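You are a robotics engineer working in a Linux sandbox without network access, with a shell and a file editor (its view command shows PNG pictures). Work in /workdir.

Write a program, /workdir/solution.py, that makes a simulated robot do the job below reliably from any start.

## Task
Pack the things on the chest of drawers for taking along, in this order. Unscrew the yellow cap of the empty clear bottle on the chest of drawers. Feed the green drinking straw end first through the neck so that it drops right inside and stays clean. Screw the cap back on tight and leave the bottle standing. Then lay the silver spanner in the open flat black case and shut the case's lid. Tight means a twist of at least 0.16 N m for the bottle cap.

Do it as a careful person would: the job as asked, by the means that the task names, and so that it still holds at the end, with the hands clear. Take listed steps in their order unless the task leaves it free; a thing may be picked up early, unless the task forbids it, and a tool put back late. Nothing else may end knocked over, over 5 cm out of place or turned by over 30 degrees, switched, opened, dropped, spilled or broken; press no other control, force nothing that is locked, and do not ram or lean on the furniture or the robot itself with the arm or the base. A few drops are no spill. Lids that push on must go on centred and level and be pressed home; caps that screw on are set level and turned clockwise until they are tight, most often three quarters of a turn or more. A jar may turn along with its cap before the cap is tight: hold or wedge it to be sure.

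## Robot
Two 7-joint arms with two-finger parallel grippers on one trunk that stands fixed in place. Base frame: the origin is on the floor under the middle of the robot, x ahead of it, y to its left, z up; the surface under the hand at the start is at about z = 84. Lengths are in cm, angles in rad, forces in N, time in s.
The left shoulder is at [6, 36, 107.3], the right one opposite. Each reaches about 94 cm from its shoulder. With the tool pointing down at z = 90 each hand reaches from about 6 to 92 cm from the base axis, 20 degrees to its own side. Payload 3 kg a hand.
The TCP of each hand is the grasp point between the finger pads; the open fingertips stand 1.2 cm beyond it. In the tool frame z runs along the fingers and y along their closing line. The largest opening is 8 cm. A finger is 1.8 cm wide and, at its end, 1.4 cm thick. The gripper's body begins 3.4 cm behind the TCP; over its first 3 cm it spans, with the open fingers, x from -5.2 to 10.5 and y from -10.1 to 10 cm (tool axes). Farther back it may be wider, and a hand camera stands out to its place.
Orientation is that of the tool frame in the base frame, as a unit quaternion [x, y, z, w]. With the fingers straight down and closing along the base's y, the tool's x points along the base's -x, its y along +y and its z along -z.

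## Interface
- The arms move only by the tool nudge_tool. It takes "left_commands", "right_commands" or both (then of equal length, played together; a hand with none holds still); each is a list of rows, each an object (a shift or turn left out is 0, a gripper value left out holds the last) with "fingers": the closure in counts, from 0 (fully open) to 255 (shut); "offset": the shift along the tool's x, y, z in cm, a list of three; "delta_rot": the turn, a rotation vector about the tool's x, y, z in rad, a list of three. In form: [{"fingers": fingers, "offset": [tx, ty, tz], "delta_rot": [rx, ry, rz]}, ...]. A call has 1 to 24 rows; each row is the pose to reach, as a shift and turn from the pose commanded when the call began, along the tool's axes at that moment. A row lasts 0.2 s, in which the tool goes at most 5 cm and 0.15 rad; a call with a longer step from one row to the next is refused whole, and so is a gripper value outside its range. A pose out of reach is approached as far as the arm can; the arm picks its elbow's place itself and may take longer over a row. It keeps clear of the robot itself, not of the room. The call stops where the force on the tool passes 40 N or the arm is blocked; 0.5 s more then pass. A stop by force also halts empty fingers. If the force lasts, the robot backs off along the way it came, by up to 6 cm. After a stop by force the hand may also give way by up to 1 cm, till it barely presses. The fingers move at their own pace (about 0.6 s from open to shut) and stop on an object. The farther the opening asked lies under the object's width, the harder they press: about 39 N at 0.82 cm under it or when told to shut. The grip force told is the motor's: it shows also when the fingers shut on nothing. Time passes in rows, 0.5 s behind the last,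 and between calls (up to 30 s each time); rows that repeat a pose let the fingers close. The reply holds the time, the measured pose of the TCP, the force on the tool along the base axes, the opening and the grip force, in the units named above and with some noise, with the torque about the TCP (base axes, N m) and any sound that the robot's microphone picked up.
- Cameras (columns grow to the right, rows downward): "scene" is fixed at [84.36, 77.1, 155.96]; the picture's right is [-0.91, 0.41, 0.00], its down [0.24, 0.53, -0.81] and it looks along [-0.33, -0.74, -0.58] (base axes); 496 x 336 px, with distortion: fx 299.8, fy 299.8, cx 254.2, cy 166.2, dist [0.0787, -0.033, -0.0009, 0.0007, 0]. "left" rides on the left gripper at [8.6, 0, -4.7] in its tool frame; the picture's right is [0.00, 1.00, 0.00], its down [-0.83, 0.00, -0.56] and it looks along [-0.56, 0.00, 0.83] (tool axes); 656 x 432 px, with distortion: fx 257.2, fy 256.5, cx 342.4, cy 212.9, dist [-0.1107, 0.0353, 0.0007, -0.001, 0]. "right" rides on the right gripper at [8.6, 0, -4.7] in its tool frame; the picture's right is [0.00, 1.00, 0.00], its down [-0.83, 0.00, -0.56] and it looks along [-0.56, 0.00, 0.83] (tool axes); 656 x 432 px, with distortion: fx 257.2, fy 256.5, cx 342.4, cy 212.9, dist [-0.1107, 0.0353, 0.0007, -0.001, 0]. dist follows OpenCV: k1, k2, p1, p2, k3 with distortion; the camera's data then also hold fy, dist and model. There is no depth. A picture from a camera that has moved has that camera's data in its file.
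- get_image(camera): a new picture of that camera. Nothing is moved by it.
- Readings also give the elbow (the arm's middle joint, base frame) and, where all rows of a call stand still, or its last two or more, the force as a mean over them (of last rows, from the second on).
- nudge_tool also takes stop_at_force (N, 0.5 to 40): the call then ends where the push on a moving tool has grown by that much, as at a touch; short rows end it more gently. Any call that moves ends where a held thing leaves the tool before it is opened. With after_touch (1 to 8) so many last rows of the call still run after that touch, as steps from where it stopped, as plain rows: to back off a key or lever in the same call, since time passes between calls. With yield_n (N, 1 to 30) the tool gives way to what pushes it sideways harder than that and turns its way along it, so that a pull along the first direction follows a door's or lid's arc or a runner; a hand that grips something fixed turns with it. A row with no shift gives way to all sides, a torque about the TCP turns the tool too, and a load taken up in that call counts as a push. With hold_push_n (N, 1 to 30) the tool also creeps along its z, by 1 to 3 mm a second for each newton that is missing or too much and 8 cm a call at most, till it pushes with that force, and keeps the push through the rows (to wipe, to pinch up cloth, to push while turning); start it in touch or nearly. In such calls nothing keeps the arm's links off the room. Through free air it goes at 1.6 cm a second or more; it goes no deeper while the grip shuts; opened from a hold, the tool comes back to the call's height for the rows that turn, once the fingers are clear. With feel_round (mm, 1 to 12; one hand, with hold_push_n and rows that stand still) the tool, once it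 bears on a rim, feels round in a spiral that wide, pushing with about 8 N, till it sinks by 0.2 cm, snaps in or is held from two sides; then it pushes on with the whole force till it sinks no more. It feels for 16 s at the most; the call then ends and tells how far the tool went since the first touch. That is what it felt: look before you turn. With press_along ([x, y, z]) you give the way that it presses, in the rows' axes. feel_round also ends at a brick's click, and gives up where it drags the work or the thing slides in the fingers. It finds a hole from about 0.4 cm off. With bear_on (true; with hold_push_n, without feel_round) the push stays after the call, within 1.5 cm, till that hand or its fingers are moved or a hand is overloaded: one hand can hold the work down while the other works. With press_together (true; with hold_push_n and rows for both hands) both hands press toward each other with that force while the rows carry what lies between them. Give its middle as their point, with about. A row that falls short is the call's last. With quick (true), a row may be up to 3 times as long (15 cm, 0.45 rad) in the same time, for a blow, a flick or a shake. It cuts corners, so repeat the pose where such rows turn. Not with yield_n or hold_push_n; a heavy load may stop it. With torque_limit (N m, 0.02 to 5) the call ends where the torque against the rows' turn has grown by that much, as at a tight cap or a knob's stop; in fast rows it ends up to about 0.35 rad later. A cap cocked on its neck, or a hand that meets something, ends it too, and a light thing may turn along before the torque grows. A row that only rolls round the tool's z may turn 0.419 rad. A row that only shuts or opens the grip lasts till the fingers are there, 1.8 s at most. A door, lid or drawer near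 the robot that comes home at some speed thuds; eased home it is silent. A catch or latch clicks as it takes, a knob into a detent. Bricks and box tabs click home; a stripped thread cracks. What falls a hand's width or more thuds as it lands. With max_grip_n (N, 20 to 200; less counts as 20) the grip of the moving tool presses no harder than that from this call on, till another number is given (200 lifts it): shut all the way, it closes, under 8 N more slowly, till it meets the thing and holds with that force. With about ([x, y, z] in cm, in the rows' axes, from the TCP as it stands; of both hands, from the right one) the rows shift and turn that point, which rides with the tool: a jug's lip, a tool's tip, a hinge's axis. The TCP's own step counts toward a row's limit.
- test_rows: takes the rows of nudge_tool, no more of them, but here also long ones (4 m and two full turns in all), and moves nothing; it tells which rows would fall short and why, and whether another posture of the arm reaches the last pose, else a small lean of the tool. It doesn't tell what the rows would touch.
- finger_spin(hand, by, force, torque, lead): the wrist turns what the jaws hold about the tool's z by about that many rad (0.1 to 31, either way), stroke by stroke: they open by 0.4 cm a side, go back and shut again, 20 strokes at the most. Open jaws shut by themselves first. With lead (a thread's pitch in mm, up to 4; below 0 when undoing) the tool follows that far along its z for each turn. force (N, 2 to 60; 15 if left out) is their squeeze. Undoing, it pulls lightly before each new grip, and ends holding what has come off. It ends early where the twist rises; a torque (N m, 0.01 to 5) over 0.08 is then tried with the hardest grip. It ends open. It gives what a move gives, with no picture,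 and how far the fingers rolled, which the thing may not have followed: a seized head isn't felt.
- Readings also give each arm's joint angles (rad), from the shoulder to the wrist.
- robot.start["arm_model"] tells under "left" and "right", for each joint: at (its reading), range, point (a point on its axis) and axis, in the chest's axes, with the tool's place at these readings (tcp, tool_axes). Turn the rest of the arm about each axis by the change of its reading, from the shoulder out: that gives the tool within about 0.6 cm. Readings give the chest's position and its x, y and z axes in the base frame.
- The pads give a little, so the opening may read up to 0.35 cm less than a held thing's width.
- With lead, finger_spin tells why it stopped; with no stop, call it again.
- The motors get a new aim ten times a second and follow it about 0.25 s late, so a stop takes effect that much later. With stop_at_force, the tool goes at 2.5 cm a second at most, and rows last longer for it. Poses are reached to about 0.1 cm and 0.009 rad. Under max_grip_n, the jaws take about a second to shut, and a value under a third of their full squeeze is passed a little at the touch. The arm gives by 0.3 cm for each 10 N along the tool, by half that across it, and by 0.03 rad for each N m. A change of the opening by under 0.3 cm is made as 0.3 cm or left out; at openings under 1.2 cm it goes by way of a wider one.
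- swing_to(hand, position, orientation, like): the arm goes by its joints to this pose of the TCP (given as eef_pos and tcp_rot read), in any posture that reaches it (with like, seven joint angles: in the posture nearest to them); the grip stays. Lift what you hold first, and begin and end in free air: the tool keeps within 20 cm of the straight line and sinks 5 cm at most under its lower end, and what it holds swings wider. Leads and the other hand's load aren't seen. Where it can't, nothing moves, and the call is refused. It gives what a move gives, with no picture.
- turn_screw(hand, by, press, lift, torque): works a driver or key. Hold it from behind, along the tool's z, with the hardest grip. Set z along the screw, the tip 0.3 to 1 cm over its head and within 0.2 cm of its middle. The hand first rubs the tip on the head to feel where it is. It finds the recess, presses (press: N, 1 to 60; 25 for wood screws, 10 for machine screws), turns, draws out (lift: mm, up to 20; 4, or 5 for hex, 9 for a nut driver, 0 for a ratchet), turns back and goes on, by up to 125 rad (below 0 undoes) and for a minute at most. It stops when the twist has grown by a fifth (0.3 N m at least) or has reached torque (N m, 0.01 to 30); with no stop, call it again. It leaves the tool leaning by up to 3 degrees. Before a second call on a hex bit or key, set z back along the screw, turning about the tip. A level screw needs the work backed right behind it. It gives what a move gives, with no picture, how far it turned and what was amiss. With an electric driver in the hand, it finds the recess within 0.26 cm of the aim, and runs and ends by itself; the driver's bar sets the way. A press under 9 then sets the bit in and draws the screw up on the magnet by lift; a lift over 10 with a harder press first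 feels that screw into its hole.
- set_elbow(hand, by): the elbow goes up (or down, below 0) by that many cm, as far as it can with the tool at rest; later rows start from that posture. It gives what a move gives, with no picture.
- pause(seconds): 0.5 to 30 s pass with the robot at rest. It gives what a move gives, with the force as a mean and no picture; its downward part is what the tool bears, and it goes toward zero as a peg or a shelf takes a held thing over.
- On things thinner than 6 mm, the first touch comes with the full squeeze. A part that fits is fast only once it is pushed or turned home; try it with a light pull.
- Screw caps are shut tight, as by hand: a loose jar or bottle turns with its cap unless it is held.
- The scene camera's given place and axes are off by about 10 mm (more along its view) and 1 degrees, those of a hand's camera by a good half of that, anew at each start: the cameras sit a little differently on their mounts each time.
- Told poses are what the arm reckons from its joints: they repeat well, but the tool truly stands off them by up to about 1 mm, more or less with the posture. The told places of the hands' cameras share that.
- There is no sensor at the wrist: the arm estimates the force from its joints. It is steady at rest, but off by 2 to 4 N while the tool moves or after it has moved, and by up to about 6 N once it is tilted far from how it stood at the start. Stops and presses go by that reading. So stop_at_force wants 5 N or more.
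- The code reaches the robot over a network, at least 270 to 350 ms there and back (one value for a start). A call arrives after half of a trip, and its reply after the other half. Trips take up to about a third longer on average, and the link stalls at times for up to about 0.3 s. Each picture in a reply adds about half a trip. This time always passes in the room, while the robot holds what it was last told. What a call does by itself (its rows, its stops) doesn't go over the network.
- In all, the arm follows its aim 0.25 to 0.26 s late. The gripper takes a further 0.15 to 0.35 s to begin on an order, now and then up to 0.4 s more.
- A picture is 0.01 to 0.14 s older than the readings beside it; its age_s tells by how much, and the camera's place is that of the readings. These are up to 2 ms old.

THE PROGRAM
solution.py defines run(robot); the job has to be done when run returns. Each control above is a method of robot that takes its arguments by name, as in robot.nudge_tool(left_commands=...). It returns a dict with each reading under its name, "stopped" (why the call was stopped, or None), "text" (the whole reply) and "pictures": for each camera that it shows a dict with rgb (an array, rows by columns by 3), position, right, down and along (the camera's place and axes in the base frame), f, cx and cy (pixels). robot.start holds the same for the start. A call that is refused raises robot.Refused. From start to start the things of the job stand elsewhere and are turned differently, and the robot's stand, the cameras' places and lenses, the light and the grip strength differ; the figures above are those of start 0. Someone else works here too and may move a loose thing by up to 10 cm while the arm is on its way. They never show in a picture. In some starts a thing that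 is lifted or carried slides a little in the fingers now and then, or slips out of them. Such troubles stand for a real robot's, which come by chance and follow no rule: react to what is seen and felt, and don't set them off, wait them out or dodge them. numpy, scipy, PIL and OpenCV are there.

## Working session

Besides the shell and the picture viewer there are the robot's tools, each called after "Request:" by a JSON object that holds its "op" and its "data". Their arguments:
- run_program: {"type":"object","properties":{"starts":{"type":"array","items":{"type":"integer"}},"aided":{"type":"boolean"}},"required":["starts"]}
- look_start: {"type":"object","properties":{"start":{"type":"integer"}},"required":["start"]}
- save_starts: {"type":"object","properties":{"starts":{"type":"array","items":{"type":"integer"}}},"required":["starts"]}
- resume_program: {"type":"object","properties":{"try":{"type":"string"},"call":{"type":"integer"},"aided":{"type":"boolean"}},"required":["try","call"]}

Start 0 reads:
t: 0.0
left_eef_pos: [45.72, 16.13, 138.23]
left_tcp_rot: [0.001, 1.0, -0.001, 0.0]
left_wrist_force: [0.0, 0.0, 0.0]
left_wrist_torque: [0.0, 0.0, 0.0]
left_width: 7.99
left_grip_force: 0.0
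left_joint angles: [0.276, -0.22, 0.15, 1.494, 0.035, 1.864, 0.431]
left_elbow: [6.69, 34.49, 139.9]
right_eef_pos: [50.62, -19.41, 134.06]
right_tcp_rot: [0.001, 1.0, 0.001, -0.001]
right_wrist_force: [0.0, 0.0, 0.0]
right_wrist_torque: [0.0, 0.0, 0.0]
right_width: 7.99
right_grip_force: 0.1
right_joint angles: [0.237, -0.18, 0.101, 1.573, 0.019, 1.749, 0.342]
right_elbow: [8.21, -34.59, 139.89]
chest position: [0.01, 0.02, 107.3]
chest axes: [[1.0, 0.0, 0.0], [0.0, 1.0, 0.0], [0.0, 0.0, 1.0]]
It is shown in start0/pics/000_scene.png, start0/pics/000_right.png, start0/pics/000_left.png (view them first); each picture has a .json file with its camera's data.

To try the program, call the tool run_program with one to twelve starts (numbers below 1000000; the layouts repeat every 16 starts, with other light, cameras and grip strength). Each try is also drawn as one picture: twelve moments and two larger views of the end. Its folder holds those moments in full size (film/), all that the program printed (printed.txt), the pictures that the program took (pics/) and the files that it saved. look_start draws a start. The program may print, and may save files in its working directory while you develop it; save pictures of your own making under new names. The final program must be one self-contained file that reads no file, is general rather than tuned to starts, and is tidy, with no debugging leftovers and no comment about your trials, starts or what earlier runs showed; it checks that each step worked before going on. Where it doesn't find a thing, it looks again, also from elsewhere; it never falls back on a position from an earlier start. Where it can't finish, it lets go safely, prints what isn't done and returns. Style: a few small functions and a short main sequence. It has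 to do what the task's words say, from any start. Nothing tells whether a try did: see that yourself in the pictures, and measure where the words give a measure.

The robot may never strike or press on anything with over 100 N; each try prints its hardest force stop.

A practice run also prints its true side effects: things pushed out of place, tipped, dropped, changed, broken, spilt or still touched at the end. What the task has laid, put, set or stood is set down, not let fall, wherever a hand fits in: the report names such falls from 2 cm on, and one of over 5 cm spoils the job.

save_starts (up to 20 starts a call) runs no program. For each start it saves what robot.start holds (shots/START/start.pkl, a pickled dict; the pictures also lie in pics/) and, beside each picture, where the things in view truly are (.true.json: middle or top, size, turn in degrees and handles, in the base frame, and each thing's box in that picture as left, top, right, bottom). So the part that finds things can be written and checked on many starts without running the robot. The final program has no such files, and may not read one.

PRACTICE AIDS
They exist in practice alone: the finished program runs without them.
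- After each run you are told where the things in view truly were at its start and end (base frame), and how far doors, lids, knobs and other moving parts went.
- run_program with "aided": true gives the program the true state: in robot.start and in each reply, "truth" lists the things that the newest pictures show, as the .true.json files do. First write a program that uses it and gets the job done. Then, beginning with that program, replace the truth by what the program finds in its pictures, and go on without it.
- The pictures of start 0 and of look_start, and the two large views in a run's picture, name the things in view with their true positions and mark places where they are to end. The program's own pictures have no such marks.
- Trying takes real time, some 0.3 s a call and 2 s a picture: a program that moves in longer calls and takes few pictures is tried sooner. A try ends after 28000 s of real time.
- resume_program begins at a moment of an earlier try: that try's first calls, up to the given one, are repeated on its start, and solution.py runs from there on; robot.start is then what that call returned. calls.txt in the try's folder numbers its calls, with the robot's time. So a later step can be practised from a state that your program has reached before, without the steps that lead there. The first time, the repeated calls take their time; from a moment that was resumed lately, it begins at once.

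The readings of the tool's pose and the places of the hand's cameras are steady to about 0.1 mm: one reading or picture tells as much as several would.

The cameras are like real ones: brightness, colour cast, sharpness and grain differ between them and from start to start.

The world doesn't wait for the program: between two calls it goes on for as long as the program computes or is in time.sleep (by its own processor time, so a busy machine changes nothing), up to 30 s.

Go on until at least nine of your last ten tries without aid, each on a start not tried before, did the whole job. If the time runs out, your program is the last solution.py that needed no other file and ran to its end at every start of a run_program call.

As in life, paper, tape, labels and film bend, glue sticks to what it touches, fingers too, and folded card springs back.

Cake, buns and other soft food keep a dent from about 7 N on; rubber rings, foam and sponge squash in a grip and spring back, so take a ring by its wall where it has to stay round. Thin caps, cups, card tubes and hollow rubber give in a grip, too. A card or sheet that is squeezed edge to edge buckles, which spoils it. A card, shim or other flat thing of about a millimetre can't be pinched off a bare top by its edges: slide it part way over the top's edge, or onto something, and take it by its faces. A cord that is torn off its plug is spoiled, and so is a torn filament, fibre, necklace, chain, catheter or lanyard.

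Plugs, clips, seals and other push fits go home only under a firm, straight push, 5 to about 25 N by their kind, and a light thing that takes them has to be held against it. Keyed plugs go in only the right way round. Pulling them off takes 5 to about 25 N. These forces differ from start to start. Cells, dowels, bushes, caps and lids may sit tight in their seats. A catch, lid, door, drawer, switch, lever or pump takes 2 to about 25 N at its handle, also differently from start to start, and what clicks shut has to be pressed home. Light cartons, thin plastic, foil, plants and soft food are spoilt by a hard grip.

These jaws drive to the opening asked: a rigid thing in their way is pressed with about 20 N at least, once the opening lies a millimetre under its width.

```bash
cd /workdir; ls -laR . | head -50; cat start0/pics/*.json; nproc; python3 -V; pip list 2>/dev/null
```

```text
.:
total 16
drwxr-xr-x  4 agent agent 4096 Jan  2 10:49 .
drwxr-xr-x 22 root  root  4096 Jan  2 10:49 ..
drwxr-xr-x  2 agent agent 4096 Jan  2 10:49 pics
drwxr-xr-x  3 agent agent 4096 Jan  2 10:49 start0

./pics:
total 8
drwxr-xr-x 2 agent agent 4096 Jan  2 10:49 .
drwxr-xr-x 4 agent agent 4096 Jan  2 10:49 ..

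./start0:
total 12
drwxr-xr-x 3 agent agent 4096 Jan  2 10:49 .
drwxr-xr-x 4 agent agent 4096 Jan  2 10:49 ..
drwxr-xr-x 2 agent agent 4096 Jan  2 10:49 pics

./start0/pics:
total 976
drwxr-xr-x 2 agent agent   4096 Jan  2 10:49 .
drwxr-xr-x 3 agent agent   4096 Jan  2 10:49 ..
-rw-r--r-- 1 agent agent    271 Jan  1  1970 000_left.json
-rw-r--r-- 1 agent agent 320374 Jan  1  1970 000_left.png
-rw-r--r-- 1 agent agent    271 Jan  1  1970 000_right.json
-rw-r--r-- 1 agent agent 362803 Jan  1  1970 000_right.png
-rw-r--r-- 1 agent agent    273 Jan  1  1970 000_scene.json
-rw-r--r-- 1 agent agent 287325 Jan  1  1970 000_scene.png
{"position": [37.17, 16.19, 143.06], "right": [0.002, 1.0, -0.0019], "down": [0.8273, -0.0006, 0.5617], "along": [0.5617, -0.0027, -0.8273], "f": 257.2, "cx": 342.4, "cy": 212.9, "fy": 256.5, "dist": [-0.1107, 0.0353, 0.0007, -0.001, 0], "model": "radial", "age_s": 0.09}{"position": [42.0, -19.52, 138.8], "right": [0.0008, 1.0, 0.0004], "down": [0.8278, -0.0009, 0.5612], "along": [0.5612, -0.0002, -0.8278], "f": 257.2, "cx": 342.4, "cy": 212.9, "fy": 256.5, "dist": [-0.1107, 0.0353, 0.0007, -0.001, 0], "model": "radial", "age_s": 0.095}{"position": [84.36, 77.1, 155.96], "right": [-0.9113, 0.4116, 0.0], "down": [0.2399, 0.5311, -0.8127], "along": [-0.3345, -0.7406, -0.5827], "f": 299.8, "cx": 254.2, "cy": 166.2, "fy": 299.8, "dist": [0.0787, -0.033, -0.0009, 0.0007, 0], "model": "radial", "age_s": 0.086}2
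Python 3.13.15
```

View /workdir/start0/pics/000_scene.png

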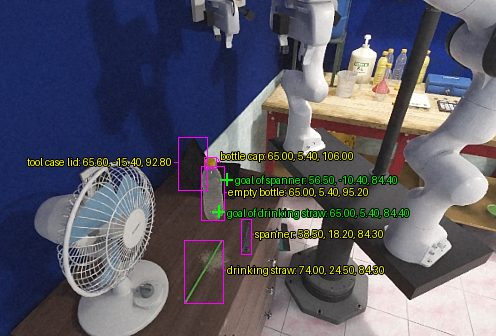

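View /workdir/start0/pics/000_left.png

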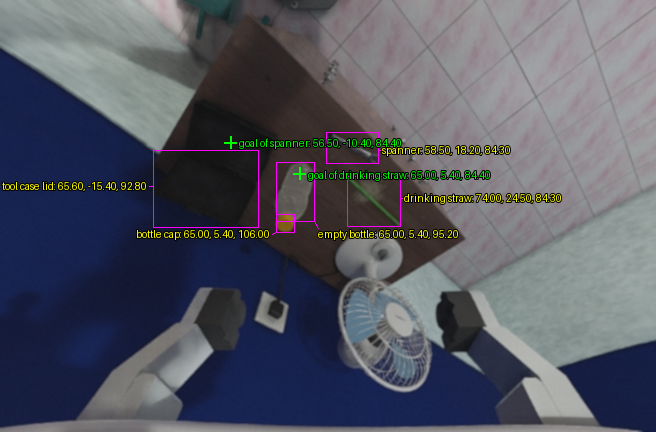

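View /workdir/start0/pics/000_right.png

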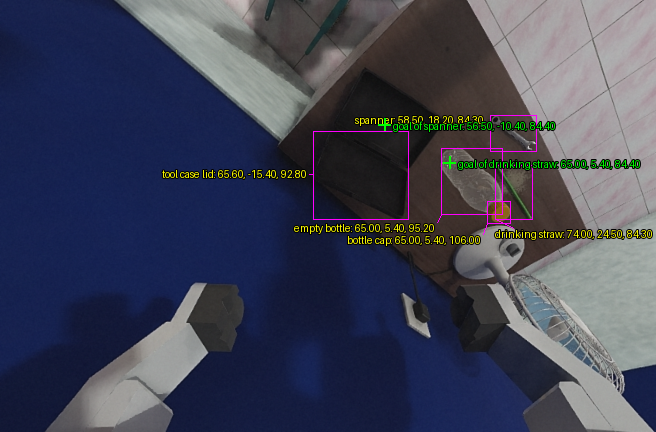

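Request:
{"op": "save_starts", "data": {"starts": [0,1,2,3,4,5,6,7,8,9,10,11,12,13,14,15]}}

```text
shots/0: start.pkl, pics/000_scene.true.json, pics/000_right.true.json, pics/000_left.true.json
shots/1: start.pkl, pics/000_scene.true.json, pics/000_right.true.json, pics/000_left.true.json
shots/2: start.pkl, pics/000_scene.true.json, pics/000_right.true.json, pics/000_left.true.json
shots/3: start.pkl, pics/000_scene.true.json, pics/000_right.true.json, pics/000_left.true.json
shots/4: start.pkl, pics/000_scene.true.json, pics/000_right.true.json, pics/000_left.true.json
shots/5: start.pkl, pics/000_scene.true.json, pics/000_right.true.json, pics/000_left.true.json
shots/6: start.pkl, pics/000_scene.true.json, pics/000_right.true.json, pics/000_left.true.json
shots/7: start.pkl, pics/000_scene.true.json, pics/000_right.true.json, pics/000_left.true.json
shots/8: start.pkl, pics/000_scene.true.json, pics/000_right.true.json, pics/000_left.true.json
shots/9: start.pkl, pics/000_scene.true.json, pics/000_right.true.json, pics/000_left.true.json
shots/10: start.pkl, pics/000_scene.true.json, pics/000_right.true.json, pics/000_left.true.json
shots/11: start.pkl, pics/000_scene.true.json, pics/000_right.true.json, pics/000_left.true.json
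shots/12: start.pkl, pics/000_scene.true.json, pics/000_right.true.json, pics/000_left.true.json
shots/13: start.pkl, pics/000_scene.true.json, pics/000_right.true.json, pics/000_left.true.json
shots/14: start.pkl, pics/000_scene.true.json, pics/000_right.true.json, pics/000_left.true.json
shots/15: start.pkl, pics/000_scene.true.json, pics/000_right.true.json, pics/000_left.true.json
```

```bash
cd /workdir; ls shots/0 shots/0/pics; cat shots/0/pics/000_scene.true.json; echo; cat shots/0/pics/000_left.true.json; echo; python3 -c "
import pickle
d=pickle.load(open('shots/0/start.pkl','rb'))
for k,v in d.items():
    if k=='pictures':
        for c,p in v.items(): print(c,{a:(b if a!='rgb' else b.shape) for a,b in p.items()})
    else: print(k,repr(v))
"; python3 -c "import cv2,scipy,numpy,PIL;print(cv2.__version__,scipy.__version__,numpy.__version__)"; python3 -c "import matplotlib"; python3 -c "import torch"; python3 -c "import sklearn"; free -g
```

```text
shots/0:
pics
start.pkl

shots/0/pics:
000_left.json
000_left.png
000_left.true.json
000_right.json
000_right.png
000_right.true.json
000_scene.json
000_scene.png
000_scene.true.json
{"time_s": 0.0, "things": [{"name": "empty bottle", "centre": [65.0, 5.4, 95.2], "size": [6.3, 6.0, 22.4], "yaw": 145.0, "tilt": 0, "foot_top_z": [84.0, 106.4], "box": [201, 166, 224, 220]}, {"name": "drinking straw", "centre": [74.0, 24.5, 84.3], "size": [0.7, 0.7, 21.4], "yaw": 135.0, "tilt": 90, "foot_top_z": [83.9, 84.8], "box": [184, 240, 223, 303]}, {"name": "spare bottle", "top": [65.0, 5.4, 84.4], "size": [3.7, 3.7], "yaw": 145.0}, {"name": "spanner", "centre": [58.5, 18.2, 84.3], "size": [13.9, 2.4, 0.7], "yaw": 62.0, "tilt": 1, "foot_top_z": [83.9, 84.7], "handles": [[58.6, 18.2, 84.3]], "box": [241, 219, 251, 254]}, {"name":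 "tool case", "top": [56.5, -10.4, 84.4], "size": [18.4, 11.9], "yaw": -119.0}, {"name": "tool case lid", "centre": [65.6, -15.4, 92.8], "handles": [[67.2, -16.3, 99.1]], "moves": "turns", "axis": [0.48, 0.88, 0.0], "pivot": [62.2, -13.5, 87.4], "now": 115.0, "shut_open": [0.0, 115.0], "box": [178, 137, 207, 190]}, {"name": "bottle cap", "centre": [65.0, 5.4, 106.0], "size": [3.1, 3.1, 1.5], "yaw": 145.0, "tilt": 0, "foot_top_z": [105.2, 106.7], "box": [204, 157, 216, 168]}]}
{"time_s": 0.0, "things": [{"name": "empty bottle", "centre": [65.0, 5.4, 95.2], "size": [6.3, 6.0, 22.4], "yaw": 145.0, "tilt": 0, "foot_top_z": [84.0, 106.4], "box": [276, 162, 314, 221]}, {"name": "drinking straw", "centre": [74.0, 24.5, 84.3], "size": [0.7, 0.7, 21.4], "yaw": 135.0, "tilt": 90, "foot_top_z": [83.9, 84.8], "box": [347, 176, 400, 226]}, {"name": "spare bottle", "top": [65.0, 5.4, 84.4], "size": [3.7, 3.7], "yaw": 145.0}, {"name": "spanner", "centre": [58.5, 18.2, 84.3], "size": [13.9, 2.4, 0.7], "yaw": 62.0, "tilt": 1, "foot_top_z": [83.9, 84.7], "handles": [[58.6, 18.2, 84.3]], "box": [326, 132, 378, 163]}, {"name": "tool case", "top": [56.5, -10.4, 84.4], "size": [18.4, 11.9], "yaw": -119.0}, {"name": "tool case lid", "centre": [65.6, -15.4, 92.8], "handles": [[67.2, -16.3, 99.1]], "moves": "turns", "axis": [0.48, 0.88, 0.0], "pivot": [62.2, -13.5, 87.4], "now": 115.0, "shut_open": [0.0, 115.0], "box": [153, 150, 258, 227]}, {"name": "bottle cap", "centre": [65.0, 5.4, 106.0], "size": [3.1, 3.1, 1.5], "yaw": 145.0, "tilt": 0, "foot_top_z": [105.2, 106.7], "box": [276, 214, 294, 232]}]}
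stopped None
text 't: 0.0\nleft_eef_pos: [45.72, 16.13, 138.23]\nleft_tcp_rot: [0.001, 1.0, -0.001, 0.0]\nleft_wrist_force: [0.0, 0.0, 0.0]\nleft_wrist_torque: [0.0, 0.0, 0.0]\nleft_width: 7.99\nleft_grip_force: 0.0\nleft_joint angles: [0.276, -0.22, 0.15, 1.494, 0.035, 1.864, 0.431]\nleft_elbow: [6.69, 34.49, 139.9]\nright_eef_pos: [50.62, -19.41, 134.06]\nright_tcp_rot: [0.001, 1.0, 0.001, -0.001]\nright_wrist_force: [0.0, 0.0, 0.0]\nright_wrist_torque: [0.0, 0.0, 0.0]\nright_width: 7.99\nright_grip_force: 0.1\nright_joint angles: [0.237, -0.18, 0.101, 1.573, 0.019, 1.749, 0.342]\nright_elbow: [8.21, -34.59, 139.89]\nchest position: [0.01, 0.02, 107.3]\nchest axes: [[1.0, 0.0, 0.0], [0.0, 1.0, 0.0], [0.0, 0.0, 1.0]]'
t 0.0
left_eef_pos [45.72, 16.13, 138.23]
left_tcp_rot [0.001, 1.0, -0.001, 0.0]
left_wrist_force [0.0, 0.0, 0.0]
left_wrist_torque [0.0, 0.0, 0.0]
left_width 7.99
left_grip_force 0.0
left_joint angles [0.276, -0.22, 0.15, 1.494, 0.035, 1.864, 0.431]
left_elbow [6.69, 34.49, 139.9]
right_eef_pos [50.62, -19.41, 134.06]
right_tcp_rot [0.001, 1.0, 0.001, -0.001]
right_wrist_force [0.0, 0.0, 0.0]
right_wrist_torque [0.0, 0.0, 0.0]
right_width 7.99
right_grip_force 0.1
right_joint angles [0.237, -0.18, 0.101, 1.573, 0.019, 1.749, 0.342]
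right_elbow [8.21, -34.59, 139.89]
chest position [0.01, 0.02, 107.3]
chest axes [[1.0, 0.0, 0.0], [0.0, 1.0, 0.0], [0.0, 0.0, 1.0]]
scene {'position': array([ 84.36,  77.1 , 155.96]), 'right': array([-0.9113,  0.4116,  0.    ]), 'down': array([ 0.2399,  0.5311, -0.8127]), 'along': array([-0.3345, -0.7406, -0.5827]), 'f': 299.8, 'cx': 254.2, 'cy': 166.2, 'fy': 299.8, 'dist': array([ 0.0787, -0.033 , -0.0009,  0.0007,  0.    ]), 'model': 'radial', 'age_s': 0.086, 'rgb': (336, 496, 3)}
right {'position': array([ 42.  , -19.52, 138.8 ]), 'right': array([8.e-04, 1.e+00, 4.e-04]), 'down': array([ 0.8278, -0.0009,  0.5612]), 'along': array([ 5.612e-01, -2.000e-04, -8.278e-01]), 'f': 257.2, 'cx': 342.4, 'cy': 212.9, 'fy': 256.5, 'dist': array([-0.1107,  0.0353,  0.0007, -0.001 ,  0.    ]), 'model': 'radial', 'age_s': 0.095, 'rgb': (432, 656, 3)}
left {'position': array([ 37.17,  16.19, 143.06]), 'right': array([ 0.002 ,  1.    , -0.0019]), 'down': array([ 8.273e-01, -6.000e-04,  5.617e-01]), 'along': array([ 0.5617, -0.0027, -0.8273]), 'f': 257.2, 'cx': 342.4, 'cy': 212.9, 'fy': 256.5, 'dist': array([-0.1107,  0.0353,  0.0007, -0.001 ,  0.    ]), 'model': 'radial', 'age_s': 0.09, 'rgb': (432, 656, 3)}
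arm_model {'left': {'at': [0.27629, -0.22061, 0.15045, 1.4947, 0.03543, 1.86454, 0.43145], 'range': [[-2.86234, 2.86234], [-1.72788, 1.72788], [-2.86234, 2.86234], [0.10472, 3.03687], [-2.86234, 2.86234], [-0.57596, 3.12414], [-3.64774, 2.07694]], 'point': [[6.0, 36.0, 0.0], [6.0, 36.0, 0.0], [-0.65, 37.89, 30.83], [6.67, 34.52, 32.62], [37.74, 19.84, 51.64], [37.74, 19.84, 51.64], [45.72, 16.14, 40.94]], 'axis': [[0.0, 0.0, -1.0], [0.2729, 0.9621, 0.0], [0.2105, -0.0597, -0.9758], [0.4105, 0.9113, 0.0328], [-0.8687, 0.4018, -0.2898], [0.4201, 0.9075, -0.001], [0.0001, 0.0011, 1.0]], 'slides': [False, False, False, False, False, False, False], 'tcp': [45.72, 16.12, 30.94], 'tool_axes': [[-1.0, 0.0021, 0.0001], [0.0021, 1.0, -0.0011], [-0.0001, -0.0011, -1.0]]}, 'right': {'at': [0.23684, -0.17994, 0.1014, 1.57202, 0.0199, 1.74934, 0.34139], 'range': [[-2.86234, 2.86234], [-1.72788, 1.72788], [-2.86234, 2.86234], [0.10472, 3.03687], [-2.86234, 2.86234], [-0.57596, 3.12414], [-3.64774, 2.07694]], 'point': [[6.0, -36.0, 0.0], [6.0, -36.0, 0.0], [0.5, -37.33, 31.09], [8.15, -34.62, 32.56], [42.36, -22.36, 47.47], [42.36, -22.36, 47.47], [50.64, -19.41, 36.76]], 'axis': [[0.0, 0.0, 1.0], [-0.2346, 0.9721, 0.0], [-0.174, -0.042, 0.9838], [-0.3303, 0.9437, -0.0181], [0.9279, 0.3281, 0.1769], [-0.3337, 0.9427, 0.0015], [-0.0011, 0.0012, -1.0]], 'slides': [False, False, False, False, False, False, False], 'tcp': [50.63, -19.4, 26.76], 'tool_axes': [[-1.0, 0.0011, 0.0011], [0.0011, 1.0, 0.0012], [-0.0011, 0.0012, -1.0]]}}
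4.12.0 1.16.1 2.3.5
               total        used        free      shared  buff/cache   available
Mem:               3           0           3           0           0           3
Swap:              0           0           0Traceback (most recent call last):
  File "<string>", line 1, in <module>
    import matplotlib
ModuleNotFoundError: No module named 'matplotlib'
Traceback (most recent call last):
  File "<string>", line 1, in <module>
    import torch
ModuleNotFoundError: No module named 'torch'
Traceback (most recent call last):
  File "<string>", line 1, in <module>
    import sklearn
ModuleNotFoundError: No module named 'sklearn'
```

```bash
cd /workdir; mkdir -p dev; cat > dev/tab.py <<'E'
import json,pickle,sys,glob
import numpy as np,cv2
for s in map(int,sys.argv[1:]):
    d=pickle.load(open(f'shots/{s}/start.pkl','rb'))
    T={}
    for c in ['scene','left','right']:
        for t in json.load(open(f'shots/{s}/pics/000_{c}.true.json'))['things']: T[t['name']]=t
    print('---',s,d['left_eef_pos'],d['right_eef_pos'],d['chest position'],d['pictures']['scene']['position'],d['pictures']['left']['f'],d['pictures']['left']['rgb'].shape)
    for n,t in T.items():
        if n=='spare bottle':continue
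        print('  ',n,{k:v for k,v in t.items() if k not in('name','box','moves','tilt','handles' if n=='spanner' else '')})
E
python3 dev/tab.py $(seq 0 15)
```

```text
--- 0 [45.72, 16.13, 138.23] [50.62, -19.41, 134.06] [0.01, 0.02, 107.3] [ 84.36  77.1  155.96] 257.2 (432, 656, 3)
   empty bottle {'centre': [65.0, 5.4, 95.2], 'size': [6.3, 6.0, 22.4], 'yaw': 145.0, 'foot_top_z': [84.0, 106.4]}
   drinking straw {'centre': [74.0, 24.5, 84.3], 'size': [0.7, 0.7, 21.4], 'yaw': 135.0, 'foot_top_z': [83.9, 84.8]}
   spanner {'centre': [58.5, 18.2, 84.3], 'size': [13.9, 2.4, 0.7], 'yaw': 62.0, 'foot_top_z': [83.9, 84.7]}
   tool case {'top': [56.5, -10.4, 84.4], 'size': [18.4, 11.9], 'yaw': -119.0}
   tool case lid {'centre': [65.6, -15.4, 92.8], 'handles': [[67.2, -16.3, 99.1]], 'axis': [0.48, 0.88, 0.0], 'pivot': [62.2, -13.5, 87.4], 'now': 115.0, 'shut_open': [0.0, 115.0]}
   bottle cap {'centre': [65.0, 5.4, 106.0], 'size': [3.1, 3.1, 1.5], 'yaw': 145.0, 'foot_top_z': [105.2, 106.7]}
--- 1 [46.49, 13.88, 128.08] [50.87, -35.48, 136.86] [-0.01, -0.0, 107.3] [129.4   58.76 197.29] 257.2 (432, 656, 3)
   empty bottle {'centre': [83.2, -7.7, 95.2], 'size': [6.3, 6.0, 22.4], 'yaw': -27.0, 'foot_top_z': [84.0, 106.4]}
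   drinking straw {'centre': [77.6, 21.0, 84.3], 'size': [0.7, 0.7, 21.4], 'yaw': 135.0, 'foot_top_z': [83.9, 84.8]}
   spanner {'centre': [41.7, -4.8, 84.3], 'size': [13.9, 2.4, 0.7], 'yaw': -120.0, 'foot_top_z': [83.9, 84.7]}
   tool case {'top': [58.3, -17.0, 84.4], 'size': [18.4, 11.9], 'yaw': -40.0}
   tool case lid {'centre': [65.0, -9.1, 92.8], 'handles': [[66.2, -7.7, 99.1]], 'axis': [-0.76, 0.65, 0.0], 'pivot': [62.5, -12.1, 87.4], 'now': 115.0, 'shut_open': [0.0, 115.0]}
--- 2 [47.28, 11.0, 134.4] [53.39, -33.58, 129.33] [0.02, -0.01, 107.29] [101.53  64.26 152.94] 257.2 (432, 656, 3)
   empty bottle {'centre': [74.8, -8.8, 95.2], 'size': [6.3, 6.0, 22.4], 'yaw': 48.0, 'foot_top_z': [84.0, 106.4]}
   drinking straw {'centre': [81.1, 17.5, 84.3], 'size': [0.7, 0.7, 21.4], 'yaw': 135.0, 'foot_top_z': [83.9, 84.8]}
   spanner {'centre': [56.7, -1.0, 84.3], 'size': [13.9, 2.4, 0.7], 'yaw': 127.0, 'foot_top_z': [83.9, 84.7]}
   tool case {'top': [62.8, -23.9, 84.4], 'size': [18.4, 11.9], 'yaw': 147.0}
   tool case lid {'centre': [57.2, -32.6, 92.8], 'handles': [[56.1, -34.2, 99.1]], 'axis': [0.84, -0.54, 0.0], 'pivot': [59.3, -29.3, 87.4], 'now': 115.0, 'shut_open': [0.0, 115.0]}
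   bottle cap {'centre': [74.8, -8.8, 106.0], 'size': [3.1, 3.1, 1.5], 'yaw': 48.0, 'foot_top_z': [105.2, 106.7]}
--- 3 [45.65, 16.46, 134.75] [43.52, -21.39, 137.51] [0.01, 0.0, 107.29] [114.84  42.68 166.71] 257.2 (432, 656, 3)
   empty bottle {'centre': [58.3, 11.4, 95.2], 'size': [6.3, 6.0, 22.4], 'yaw': -76.0, 'foot_top_z': [84.0, 106.4]}
   drinking straw {'centre': [77.6, 21.0, 84.3], 'size': [0.7, 0.7, 21.4], 'yaw': 135.0, 'foot_top_z': [83.9, 84.8]}
   spanner {'centre': [44.3, -4.1, 84.3], 'size': [13.9, 2.4, 0.7], 'yaw': -121.0, 'foot_top_z': [83.9, 84.7]}
   tool case {'top': [67.8, -9.7, 84.4], 'size': [18.4, 11.9], 'yaw': 36.0}
   tool case lid {'centre': [61.8, -1.3, 92.8], 'handles': [[60.7, 0.3, 99.1]], 'axis': [-0.81, -0.58, 0.0], 'pivot': [64.0, -4.4, 87.4], 'now': 115.0, 'shut_open': [0.0, 115.0]}
   bottle cap {'centre': [58.3, 11.4, 106.0], 'size': [3.1, 3.1, 1.5], 'yaw': -76.0, 'foot_top_z': [105.2, 106.7]}
--- 4 [49.24, 22.57, 137.07] [45.12, -17.85, 136.74] [0.0, -0.0, 107.3] [109.42  48.38 167.29] 257.2 (432, 656, 3)
   empty bottle {'centre': [69.3, 3.0, 95.2], 'size': [6.3, 6.0, 22.4], 'yaw': 24.0, 'foot_top_z': [84.0, 106.4]}
   drinking straw {'centre': [77.6, 21.0, 84.3], 'size': [0.7, 0.7, 21.4], 'yaw': 135.0, 'foot_top_z': [83.9, 84.8]}
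   spanner {'centre': [55.2, -2.3, 84.3], 'size': [13.9, 2.4, 0.7], 'yaw': 41.0, 'foot_top_z': [83.9, 84.7]}
   tool case {'top': [65.5, -15.2, 84.4], 'size': [18.4, 11.9], 'yaw': -55.0}
   tool case lid {'centre': [74.0, -9.2, 92.8], 'handles': [[75.5, -8.1, 99.1]], 'axis': [-0.58, 0.82, 0.0], 'pivot': [70.8, -11.5, 87.4], 'now': 115.0, 'shut_open': [0.0, 115.0]}
   bottle cap {'centre': [69.3, 3.0, 106.0], 'size': [3.1, 3.1, 1.5], 'yaw': 24.0, 'foot_top_z': [105.2, 106.7]}
--- 5 [46.66, 13.09, 133.94] [49.13, -19.94, 133.48] [-0.01, -0.0, 107.31] [ 33.24  71.15 155.32] 257.2 (432, 656, 3)
   empty bottle {'centre': [70.6, 0.2, 95.2], 'size': [6.3, 6.0, 22.4], 'yaw': 111.0, 'foot_top_z': [84.0, 106.4]}
   drinking straw {'centre': [74.0, 24.5, 84.3], 'size': [0.7, 0.7, 21.4], 'yaw': 135.0, 'foot_top_z': [83.9, 84.8]}
   spanner {'centre': [54.9, 4.3, 84.3], 'size': [13.9, 2.4, 0.7], 'yaw': 67.0, 'foot_top_z': [83.9, 84.7]}
   tool case {'top': [60.0, -18.6, 84.4], 'size': [18.4, 11.9], 'yaw': 16.0}
   tool case lid {'centre': [57.1, -8.7, 92.8], 'handles': [[56.6, -6.8, 99.1]], 'axis': [-0.96, -0.28, 0.0], 'pivot': [58.2, -12.4, 87.4], 'now': 115.0, 'shut_open': [0.0, 115.0]}
   bottle cap {'centre': [70.6, 0.2, 106.0], 'size': [3.1, 3.1, 1.5], 'yaw': 111.0, 'foot_top_z': [105.2, 106.7]}
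--- 6 [46.45, 13.91, 136.62] [45.82, -16.08, 133.16] [0.01, -0.0, 107.31] [118.55  42.83 162.75] 257.2 (432, 656, 3)
   empty bottle {'centre': [63.6, 16.3, 95.2], 'size': [6.3, 6.0, 22.4], 'yaw': 95.0, 'foot_top_z': [84.0, 106.4]}
   drinking straw {'centre': [77.6, 21.0, 84.3], 'size': [0.7, 0.7, 21.4], 'yaw': 135.0, 'foot_top_z': [83.9, 84.8]}
   spanner {'centre': [55.2, 1.3, 84.3], 'size': [13.9, 2.4, 0.7], 'yaw': 65.0, 'foot_top_z': [83.9, 84.7]}
   tool case {'top': [64.9, -19.9, 84.4], 'size': [18.4, 11.9], 'yaw': 73.0}
   tool case lid {'centre': [55.0, -16.9, 92.8], 'handles': [[53.2, -16.4, 99.1]], 'axis': [-0.29, -0.96, 0.0], 'pivot': [58.7, -18.1, 87.4], 'now': 115.0, 'shut_open': [0.0, 115.0]}
   bottle cap {'centre': [63.6, 16.3, 106.0], 'size': [3.1, 3.1, 1.5], 'yaw': 95.0, 'foot_top_z': [105.2, 106.7]}
--- 7 [32.23, 46.54, 130.79] [40.55, 6.17, 132.44] [-0.0, 0.01, 107.3] [-36.81 116.42 169.04] 257.2 (432, 656, 3)
   empty bottle {'centre': [62.5, 58.1, 95.2], 'size': [6.3, 6.0, 22.4], 'yaw': 162.0, 'foot_top_z': [84.0, 106.4]}
   drinking straw {'centre': [35.0, 69.7, 84.3], 'size': [0.7, 0.7, 21.4], 'yaw': 180.0, 'foot_top_z': [83.9, 84.8]}
   spanner {'centre': [33.2, 38.8, 84.3], 'size': [13.9, 2.4, 0.7], 'yaw': 118.0, 'foot_top_z': [83.9, 84.7]}
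   tool case {'top': [55.4, 34.4, 84.4], 'size': [18.4, 11.9], 'yaw': -82.0}
   tool case lid {'centre': [65.6, 35.9, 92.8], 'handles': [[67.5, 36.1, 99.1]], 'axis': [-0.14, 0.99, 0.0], 'pivot': [61.8, 35.3, 87.4], 'now': 115.0, 'shut_open': [0.0, 115.0]}
   bottle cap {'centre': [62.5, 58.1, 106.0], 'size': [3.1, 3.1, 1.5], 'yaw': 162.0, 'foot_top_z': [105.2, 106.7]}
   desk fan vanes {'centre': [46.4, 83.3, 110.5], 'axis': [0.98, 0.17, 0.0], 'pivot': [49.0, 83.8, 110.5], 'now': 0.0, 'shut_open': [0.0, 180.0]}
--- 8 [59.61, 24.83, 130.79] [57.69, -24.57, 129.87] [0.01, -0.0, 107.31] [ 47.76  72.36 152.39] 257.2 (432, 656, 3)
   empty bottle {'centre': [85.2, -3.5, 95.2], 'size': [6.3, 6.0, 22.4], 'yaw': 158.0, 'foot_top_z': [84.0, 106.4]}
   drinking straw {'centre': [77.6, 21.0, 84.3], 'size': [0.7, 0.7, 21.4], 'yaw': 135.0, 'foot_top_z': [83.9, 84.8]}
   spanner {'centre': [57.1, 4.9, 84.3], 'size': [13.9, 2.4, 0.7], 'yaw': -87.0, 'foot_top_z': [83.9, 84.7]}
   tool case {'top': [65.7, -16.2, 84.4], 'size': [18.4, 11.9], 'yaw': -24.0}
   tool case lid {'centre': [69.9, -6.8, 92.8], 'handles': [[70.7, -5.0, 99.1]], 'axis': [-0.91, 0.41, 0.0], 'pivot': [68.3, -10.3, 87.4], 'now': 115.0, 'shut_open': [0.0, 115.0]}
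   desk fan vanes {'centre': [95.3, 22.6, 110.5], 'axis': [0.82, -0.57, 0.0], 'pivot': [97.5, 21.1, 110.5], 'now': 0.0, 'shut_open': [0.0, 180.0]}
   bottle cap {'centre': [85.2, -3.5, 106.0], 'size': [3.1, 3.1, 1.5], 'yaw': 158.0, 'foot_top_z': [105.2, 106.7]}
--- 9 [54.27, 20.98, 131.82] [48.99, -32.38, 132.74] [0.02, -0.01, 107.29] [ 47.8   74.5  149.44] 257.2 (432, 656, 3)
   empty bottle {'centre': [74.0, -1.5, 95.2], 'size': [6.3, 6.0, 22.4], 'yaw': -146.0, 'foot_top_z': [84.0, 106.4]}
   drinking straw {'centre': [77.6, 21.0, 84.3], 'size': [0.7, 0.7, 21.4], 'yaw': 135.0, 'foot_top_z': [83.9, 84.8]}
   spanner {'centre': [56.8, -9.6, 84.3], 'size': [13.9, 2.4, 0.7], 'yaw': -129.0, 'foot_top_z': [83.9, 84.7]}
   tool case {'top': [67.0, -17.5, 84.4], 'size': [18.4, 11.9], 'yaw': -140.0}
   tool case lid {'centre': [73.7, -25.4, 92.8], 'handles': [[74.9, -26.9, 99.1]], 'axis': [0.76, 0.64, 0.0], 'pivot': [71.2, -22.5, 87.4], 'now': 115.0, 'shut_open': [0.0, 115.0]}
   bottle cap {'centre': [74.0, -1.5, 106.0], 'size': [3.1, 3.1, 1.5], 'yaw': -146.0, 'foot_top_z': [105.2, 106.7]}
--- 10 [46.88, 12.56, 136.28] [48.46, -28.89, 129.25] [0.01, 0.01, 107.29] [ 75.67 138.6  190.42] 257.2 (432, 656, 3)
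   empty bottle {'centre': [63.6, 7.8, 95.2], 'size': [6.3, 6.0, 22.4], 'yaw': -29.0, 'foot_top_z': [84.0, 106.4]}
   drinking straw {'centre': [81.1, 17.5, 84.3], 'size': [0.7, 0.7, 21.4], 'yaw': 135.0, 'foot_top_z': [83.9, 84.8]}
   spanner {'centre': [75.4, -3.1, 84.3], 'size': [13.9, 2.4, 0.7], 'yaw': -35.0, 'foot_top_z': [83.9, 84.7]}
   tool case {'top': [69.6, -19.0, 84.4], 'size': [18.4, 11.9], 'yaw': -86.0}
   tool case lid {'centre': [80.0, -18.2, 92.8], 'handles': [[81.9, -18.1, 99.1]], 'axis': [-0.08, 1.0, 0.0], 'pivot': [76.1, -18.5, 87.4], 'now': 115.0, 'shut_open': [0.0, 115.0]}
   bottle cap {'centre': [63.6, 7.8, 106.0], 'size': [3.1, 3.1, 1.5], 'yaw': -29.0, 'foot_top_z': [105.2, 106.7]}
--- 11 [57.29, 25.31, 128.6] [49.73, -18.62, 131.37] [0.01, -0.0, 107.31] [ 11.11 -54.62 149.43] 257.2 (432, 656, 3)
   empty bottle {'centre': [63.2, 9.5, 95.2], 'size': [6.3, 6.0, 22.4], 'yaw': 119.0, 'foot_top_z': [84.0, 106.4]}
   drinking straw {'centre': [77.6, 21.0, 84.3], 'size': [0.7, 0.7, 21.4], 'yaw': 135.0, 'foot_top_z': [83.9, 84.8]}
   spanner {'centre': [46.0, -6.4, 84.3], 'size': [13.9, 2.4, 0.7], 'yaw': 61.0, 'foot_top_z': [83.9, 84.7]}
   tool case {'top': [71.9, -13.6, 84.4], 'size': [18.4, 11.9], 'yaw': 91.0}
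   tool case lid {'centre': [61.6, -13.8, 92.8], 'handles': [[59.7, -13.8, 99.1]], 'axis': [0.01, -1.0, 0.0], 'pivot': [65.5, -13.7, 87.4], 'now': 115.0, 'shut_open': [0.0, 115.0]}
   bottle cap {'centre': [63.2, 9.5, 106.0], 'size': [3.1, 3.1, 1.5], 'yaw': 119.0, 'foot_top_z': [105.2, 106.7]}
   desk fan vanes {'centre': [95.3, 22.6, 110.5], 'axis': [0.82, -0.57, 0.0], 'pivot': [97.5, 21.1, 110.5], 'now': 0.0, 'shut_open': [0.0, 180.0]}
--- 12 [45.9, 15.61, 135.29] [50.09, -27.24, 129.27] [0.01, 0.0, 107.31] [ 74.13  65.05 165.18] 257.2 (432, 656, 3)
   empty bottle {'centre': [73.4, -1.7, 95.2], 'size': [6.3, 6.0, 22.4], 'yaw': -28.0, 'foot_top_z': [84.0, 106.4]}
   drinking straw {'centre': [81.1, 17.5, 84.3], 'size': [0.7, 0.7, 21.4], 'yaw': 135.0, 'foot_top_z': [83.9, 84.8]}
   spanner {'centre': [55.4, -6.2, 84.3], 'size': [13.9, 2.4, 0.7], 'yaw': 14.0, 'foot_top_z': [83.9, 84.7]}
   tool case {'top': [65.8, -14.8, 84.4], 'size': [18.4, 11.9], 'yaw': -135.0}
   tool case lid {'centre': [73.1, -22.2, 92.8], 'handles': [[74.4, -23.5, 99.1]], 'axis': [0.71, 0.71, 0.0], 'pivot': [70.3, -19.4, 87.4], 'now': 115.0, 'shut_open': [0.0, 115.0]}
   bottle cap {'centre': [73.4, -1.7, 106.0], 'size': [3.1, 3.1, 1.5], 'yaw': -28.0, 'foot_top_z': [105.2, 106.7]}
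--- 13 [47.64, 9.06, 128.48] [58.53, -34.68, 127.47] [-0.02, 0.0, 107.3] [ 92.79  64.77 154.5 ] 257.2 (432, 656, 3)
   empty bottle {'centre': [82.0, -7.1, 95.2], 'size': [6.3, 6.0, 22.4], 'yaw': -55.0, 'foot_top_z': [84.0, 106.4]}
   drinking straw {'centre': [81.1, 17.5, 84.3], 'size': [0.7, 0.7, 21.4], 'yaw': 135.0, 'foot_top_z': [83.9, 84.8]}
   spanner {'centre': [65.3, -3.9, 84.3], 'size': [13.9, 2.4, 0.7], 'yaw': -74.0, 'foot_top_z': [83.9, 84.7]}
   tool case {'centre': [63.3, -25.5, 85.7], 'size': [19.0, 12.5, 3.4], 'yaw': 155.0, 'foot_top_z': [84.0, 87.4]}
   tool case lid {'centre': [59.0, -34.9, 92.8], 'handles': [[58.2, -36.7, 99.1]], 'axis': [0.91, -0.42, 0.0], 'pivot': [60.6, -31.4, 87.4], 'now': 115.0, 'shut_open': [0.0, 115.0]}
   bottle cap {'centre': [82.0, -7.1, 106.0], 'size': [3.1, 3.1, 1.5], 'yaw': -55.0, 'foot_top_z': [105.2, 106.7]}
--- 14 [60.64, 26.91, 130.39] [47.0, -12.0, 135.61] [-0.02, 0.02, 107.3] [106.94  66.61 207.24] 257.2 (432, 656, 3)
   empty bottle {'centre': [81.1, 11.9, 95.2], 'size': [6.3, 6.0, 22.4], 'yaw': -22.0, 'foot_top_z': [84.0, 106.4]}
   drinking straw {'centre': [77.6, 28.1, 84.3], 'size': [0.7, 0.7, 21.4], 'yaw': 135.0, 'foot_top_z': [83.9, 84.8]}
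   spanner {'centre': [59.9, 16.3, 84.3], 'size': [13.9, 2.4, 0.7], 'yaw': -88.0, 'foot_top_z': [83.9, 84.7]}
   tool case {'top': [68.9, -4.0, 84.4], 'size': [18.4, 11.9], 'yaw': 166.0}
   tool case lid {'centre': [66.4, -14.0, 92.8], 'handles': [[66.0, -15.9, 99.1]], 'axis': [0.97, -0.24, 0.0], 'pivot': [67.3, -10.2, 87.4], 'now': 115.0, 'shut_open': [0.0, 115.0]}
   bottle cap {'centre': [81.1, 11.9, 106.0], 'size': [3.1, 3.1, 1.5], 'yaw': -22.0, 'foot_top_z': [105.2, 106.7]}
   desk fan vanes {'centre': [95.3, 29.7, 110.5], 'axis': [0.82, -0.57, 0.0], 'pivot': [97.5, 28.1, 110.5], 'now': 0.0, 'shut_open': [0.0, 180.0]}
--- 15 [54.93, 20.38, 134.14] [42.95, -22.55, 132.49] [-0.0, -0.0, 107.31] [ 76.59  65.8  170.45] 257.2 (432, 656, 3)
   empty bottle {'centre': [70.4, 9.8, 95.2], 'size': [6.3, 6.0, 22.4], 'yaw': 35.0, 'foot_top_z': [84.0, 106.4]}
   drinking straw {'centre': [74.0, 24.5, 84.3], 'size': [0.7, 0.7, 21.4], 'yaw': 135.0, 'foot_top_z': [83.9, 84.8]}
   spanner {'centre': [43.6, 4.7, 84.3], 'size': [13.9, 2.4, 0.7], 'yaw': -104.0, 'foot_top_z': [83.9, 84.7]}
   tool case {'top': [57.1, -15.1, 84.4], 'size': [18.4, 11.9], 'yaw': 122.0}
   tool case lid {'centre': [48.4, -20.6, 92.8], 'handles': [[46.7, -21.6, 99.1]], 'axis': [0.53, -0.85, 0.0], 'pivot': [51.7, -18.6, 87.4], 'now': 115.0, 'shut_open': [0.0, 115.0]}
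   bottle cap {'centre': [70.4, 9.8, 106.0], 'size': [3.1, 3.1, 1.5], 'yaw': 35.0, 'foot_top_z': [105.2, 106.7]}
   desk fan vanes {'centre': [91.7, 26.1, 110.5], 'axis': [0.82, -0.57, 0.0], 'pivot': [93.9, 24.6, 110.5], 'now': 0.0, 'shut_open': [0.0, 180.0]}
```

```bash
cd /workdir; cat > dev/mont.py <<'E'
import pickle,sys,numpy as np,cv2
def sheet(starts,name):
    rows=[]
    for s in starts:
        d=pickle.load(open(f'shots/{s}/start.pkl','rb'))
        ims=[]
        for c in ['scene','left','right']:
            im=d['pictures'][c]['rgb'][:,:,::-1]
            im=cv2.resize(im,(656,432)).copy()
            cv2.putText(im,f'{s} {c}',(5,20),0,0.7,(0,255,255),2)
            ims.append(im)
        rows.append(np.hstack(ims))
    cv2.imwrite(name,np.vstack(rows))
for i in range(4): sheet(range(4*i,4*i+4),f'dev/m{i}.png')
E
python3 dev/mont.py
```

```text
(no output)
```

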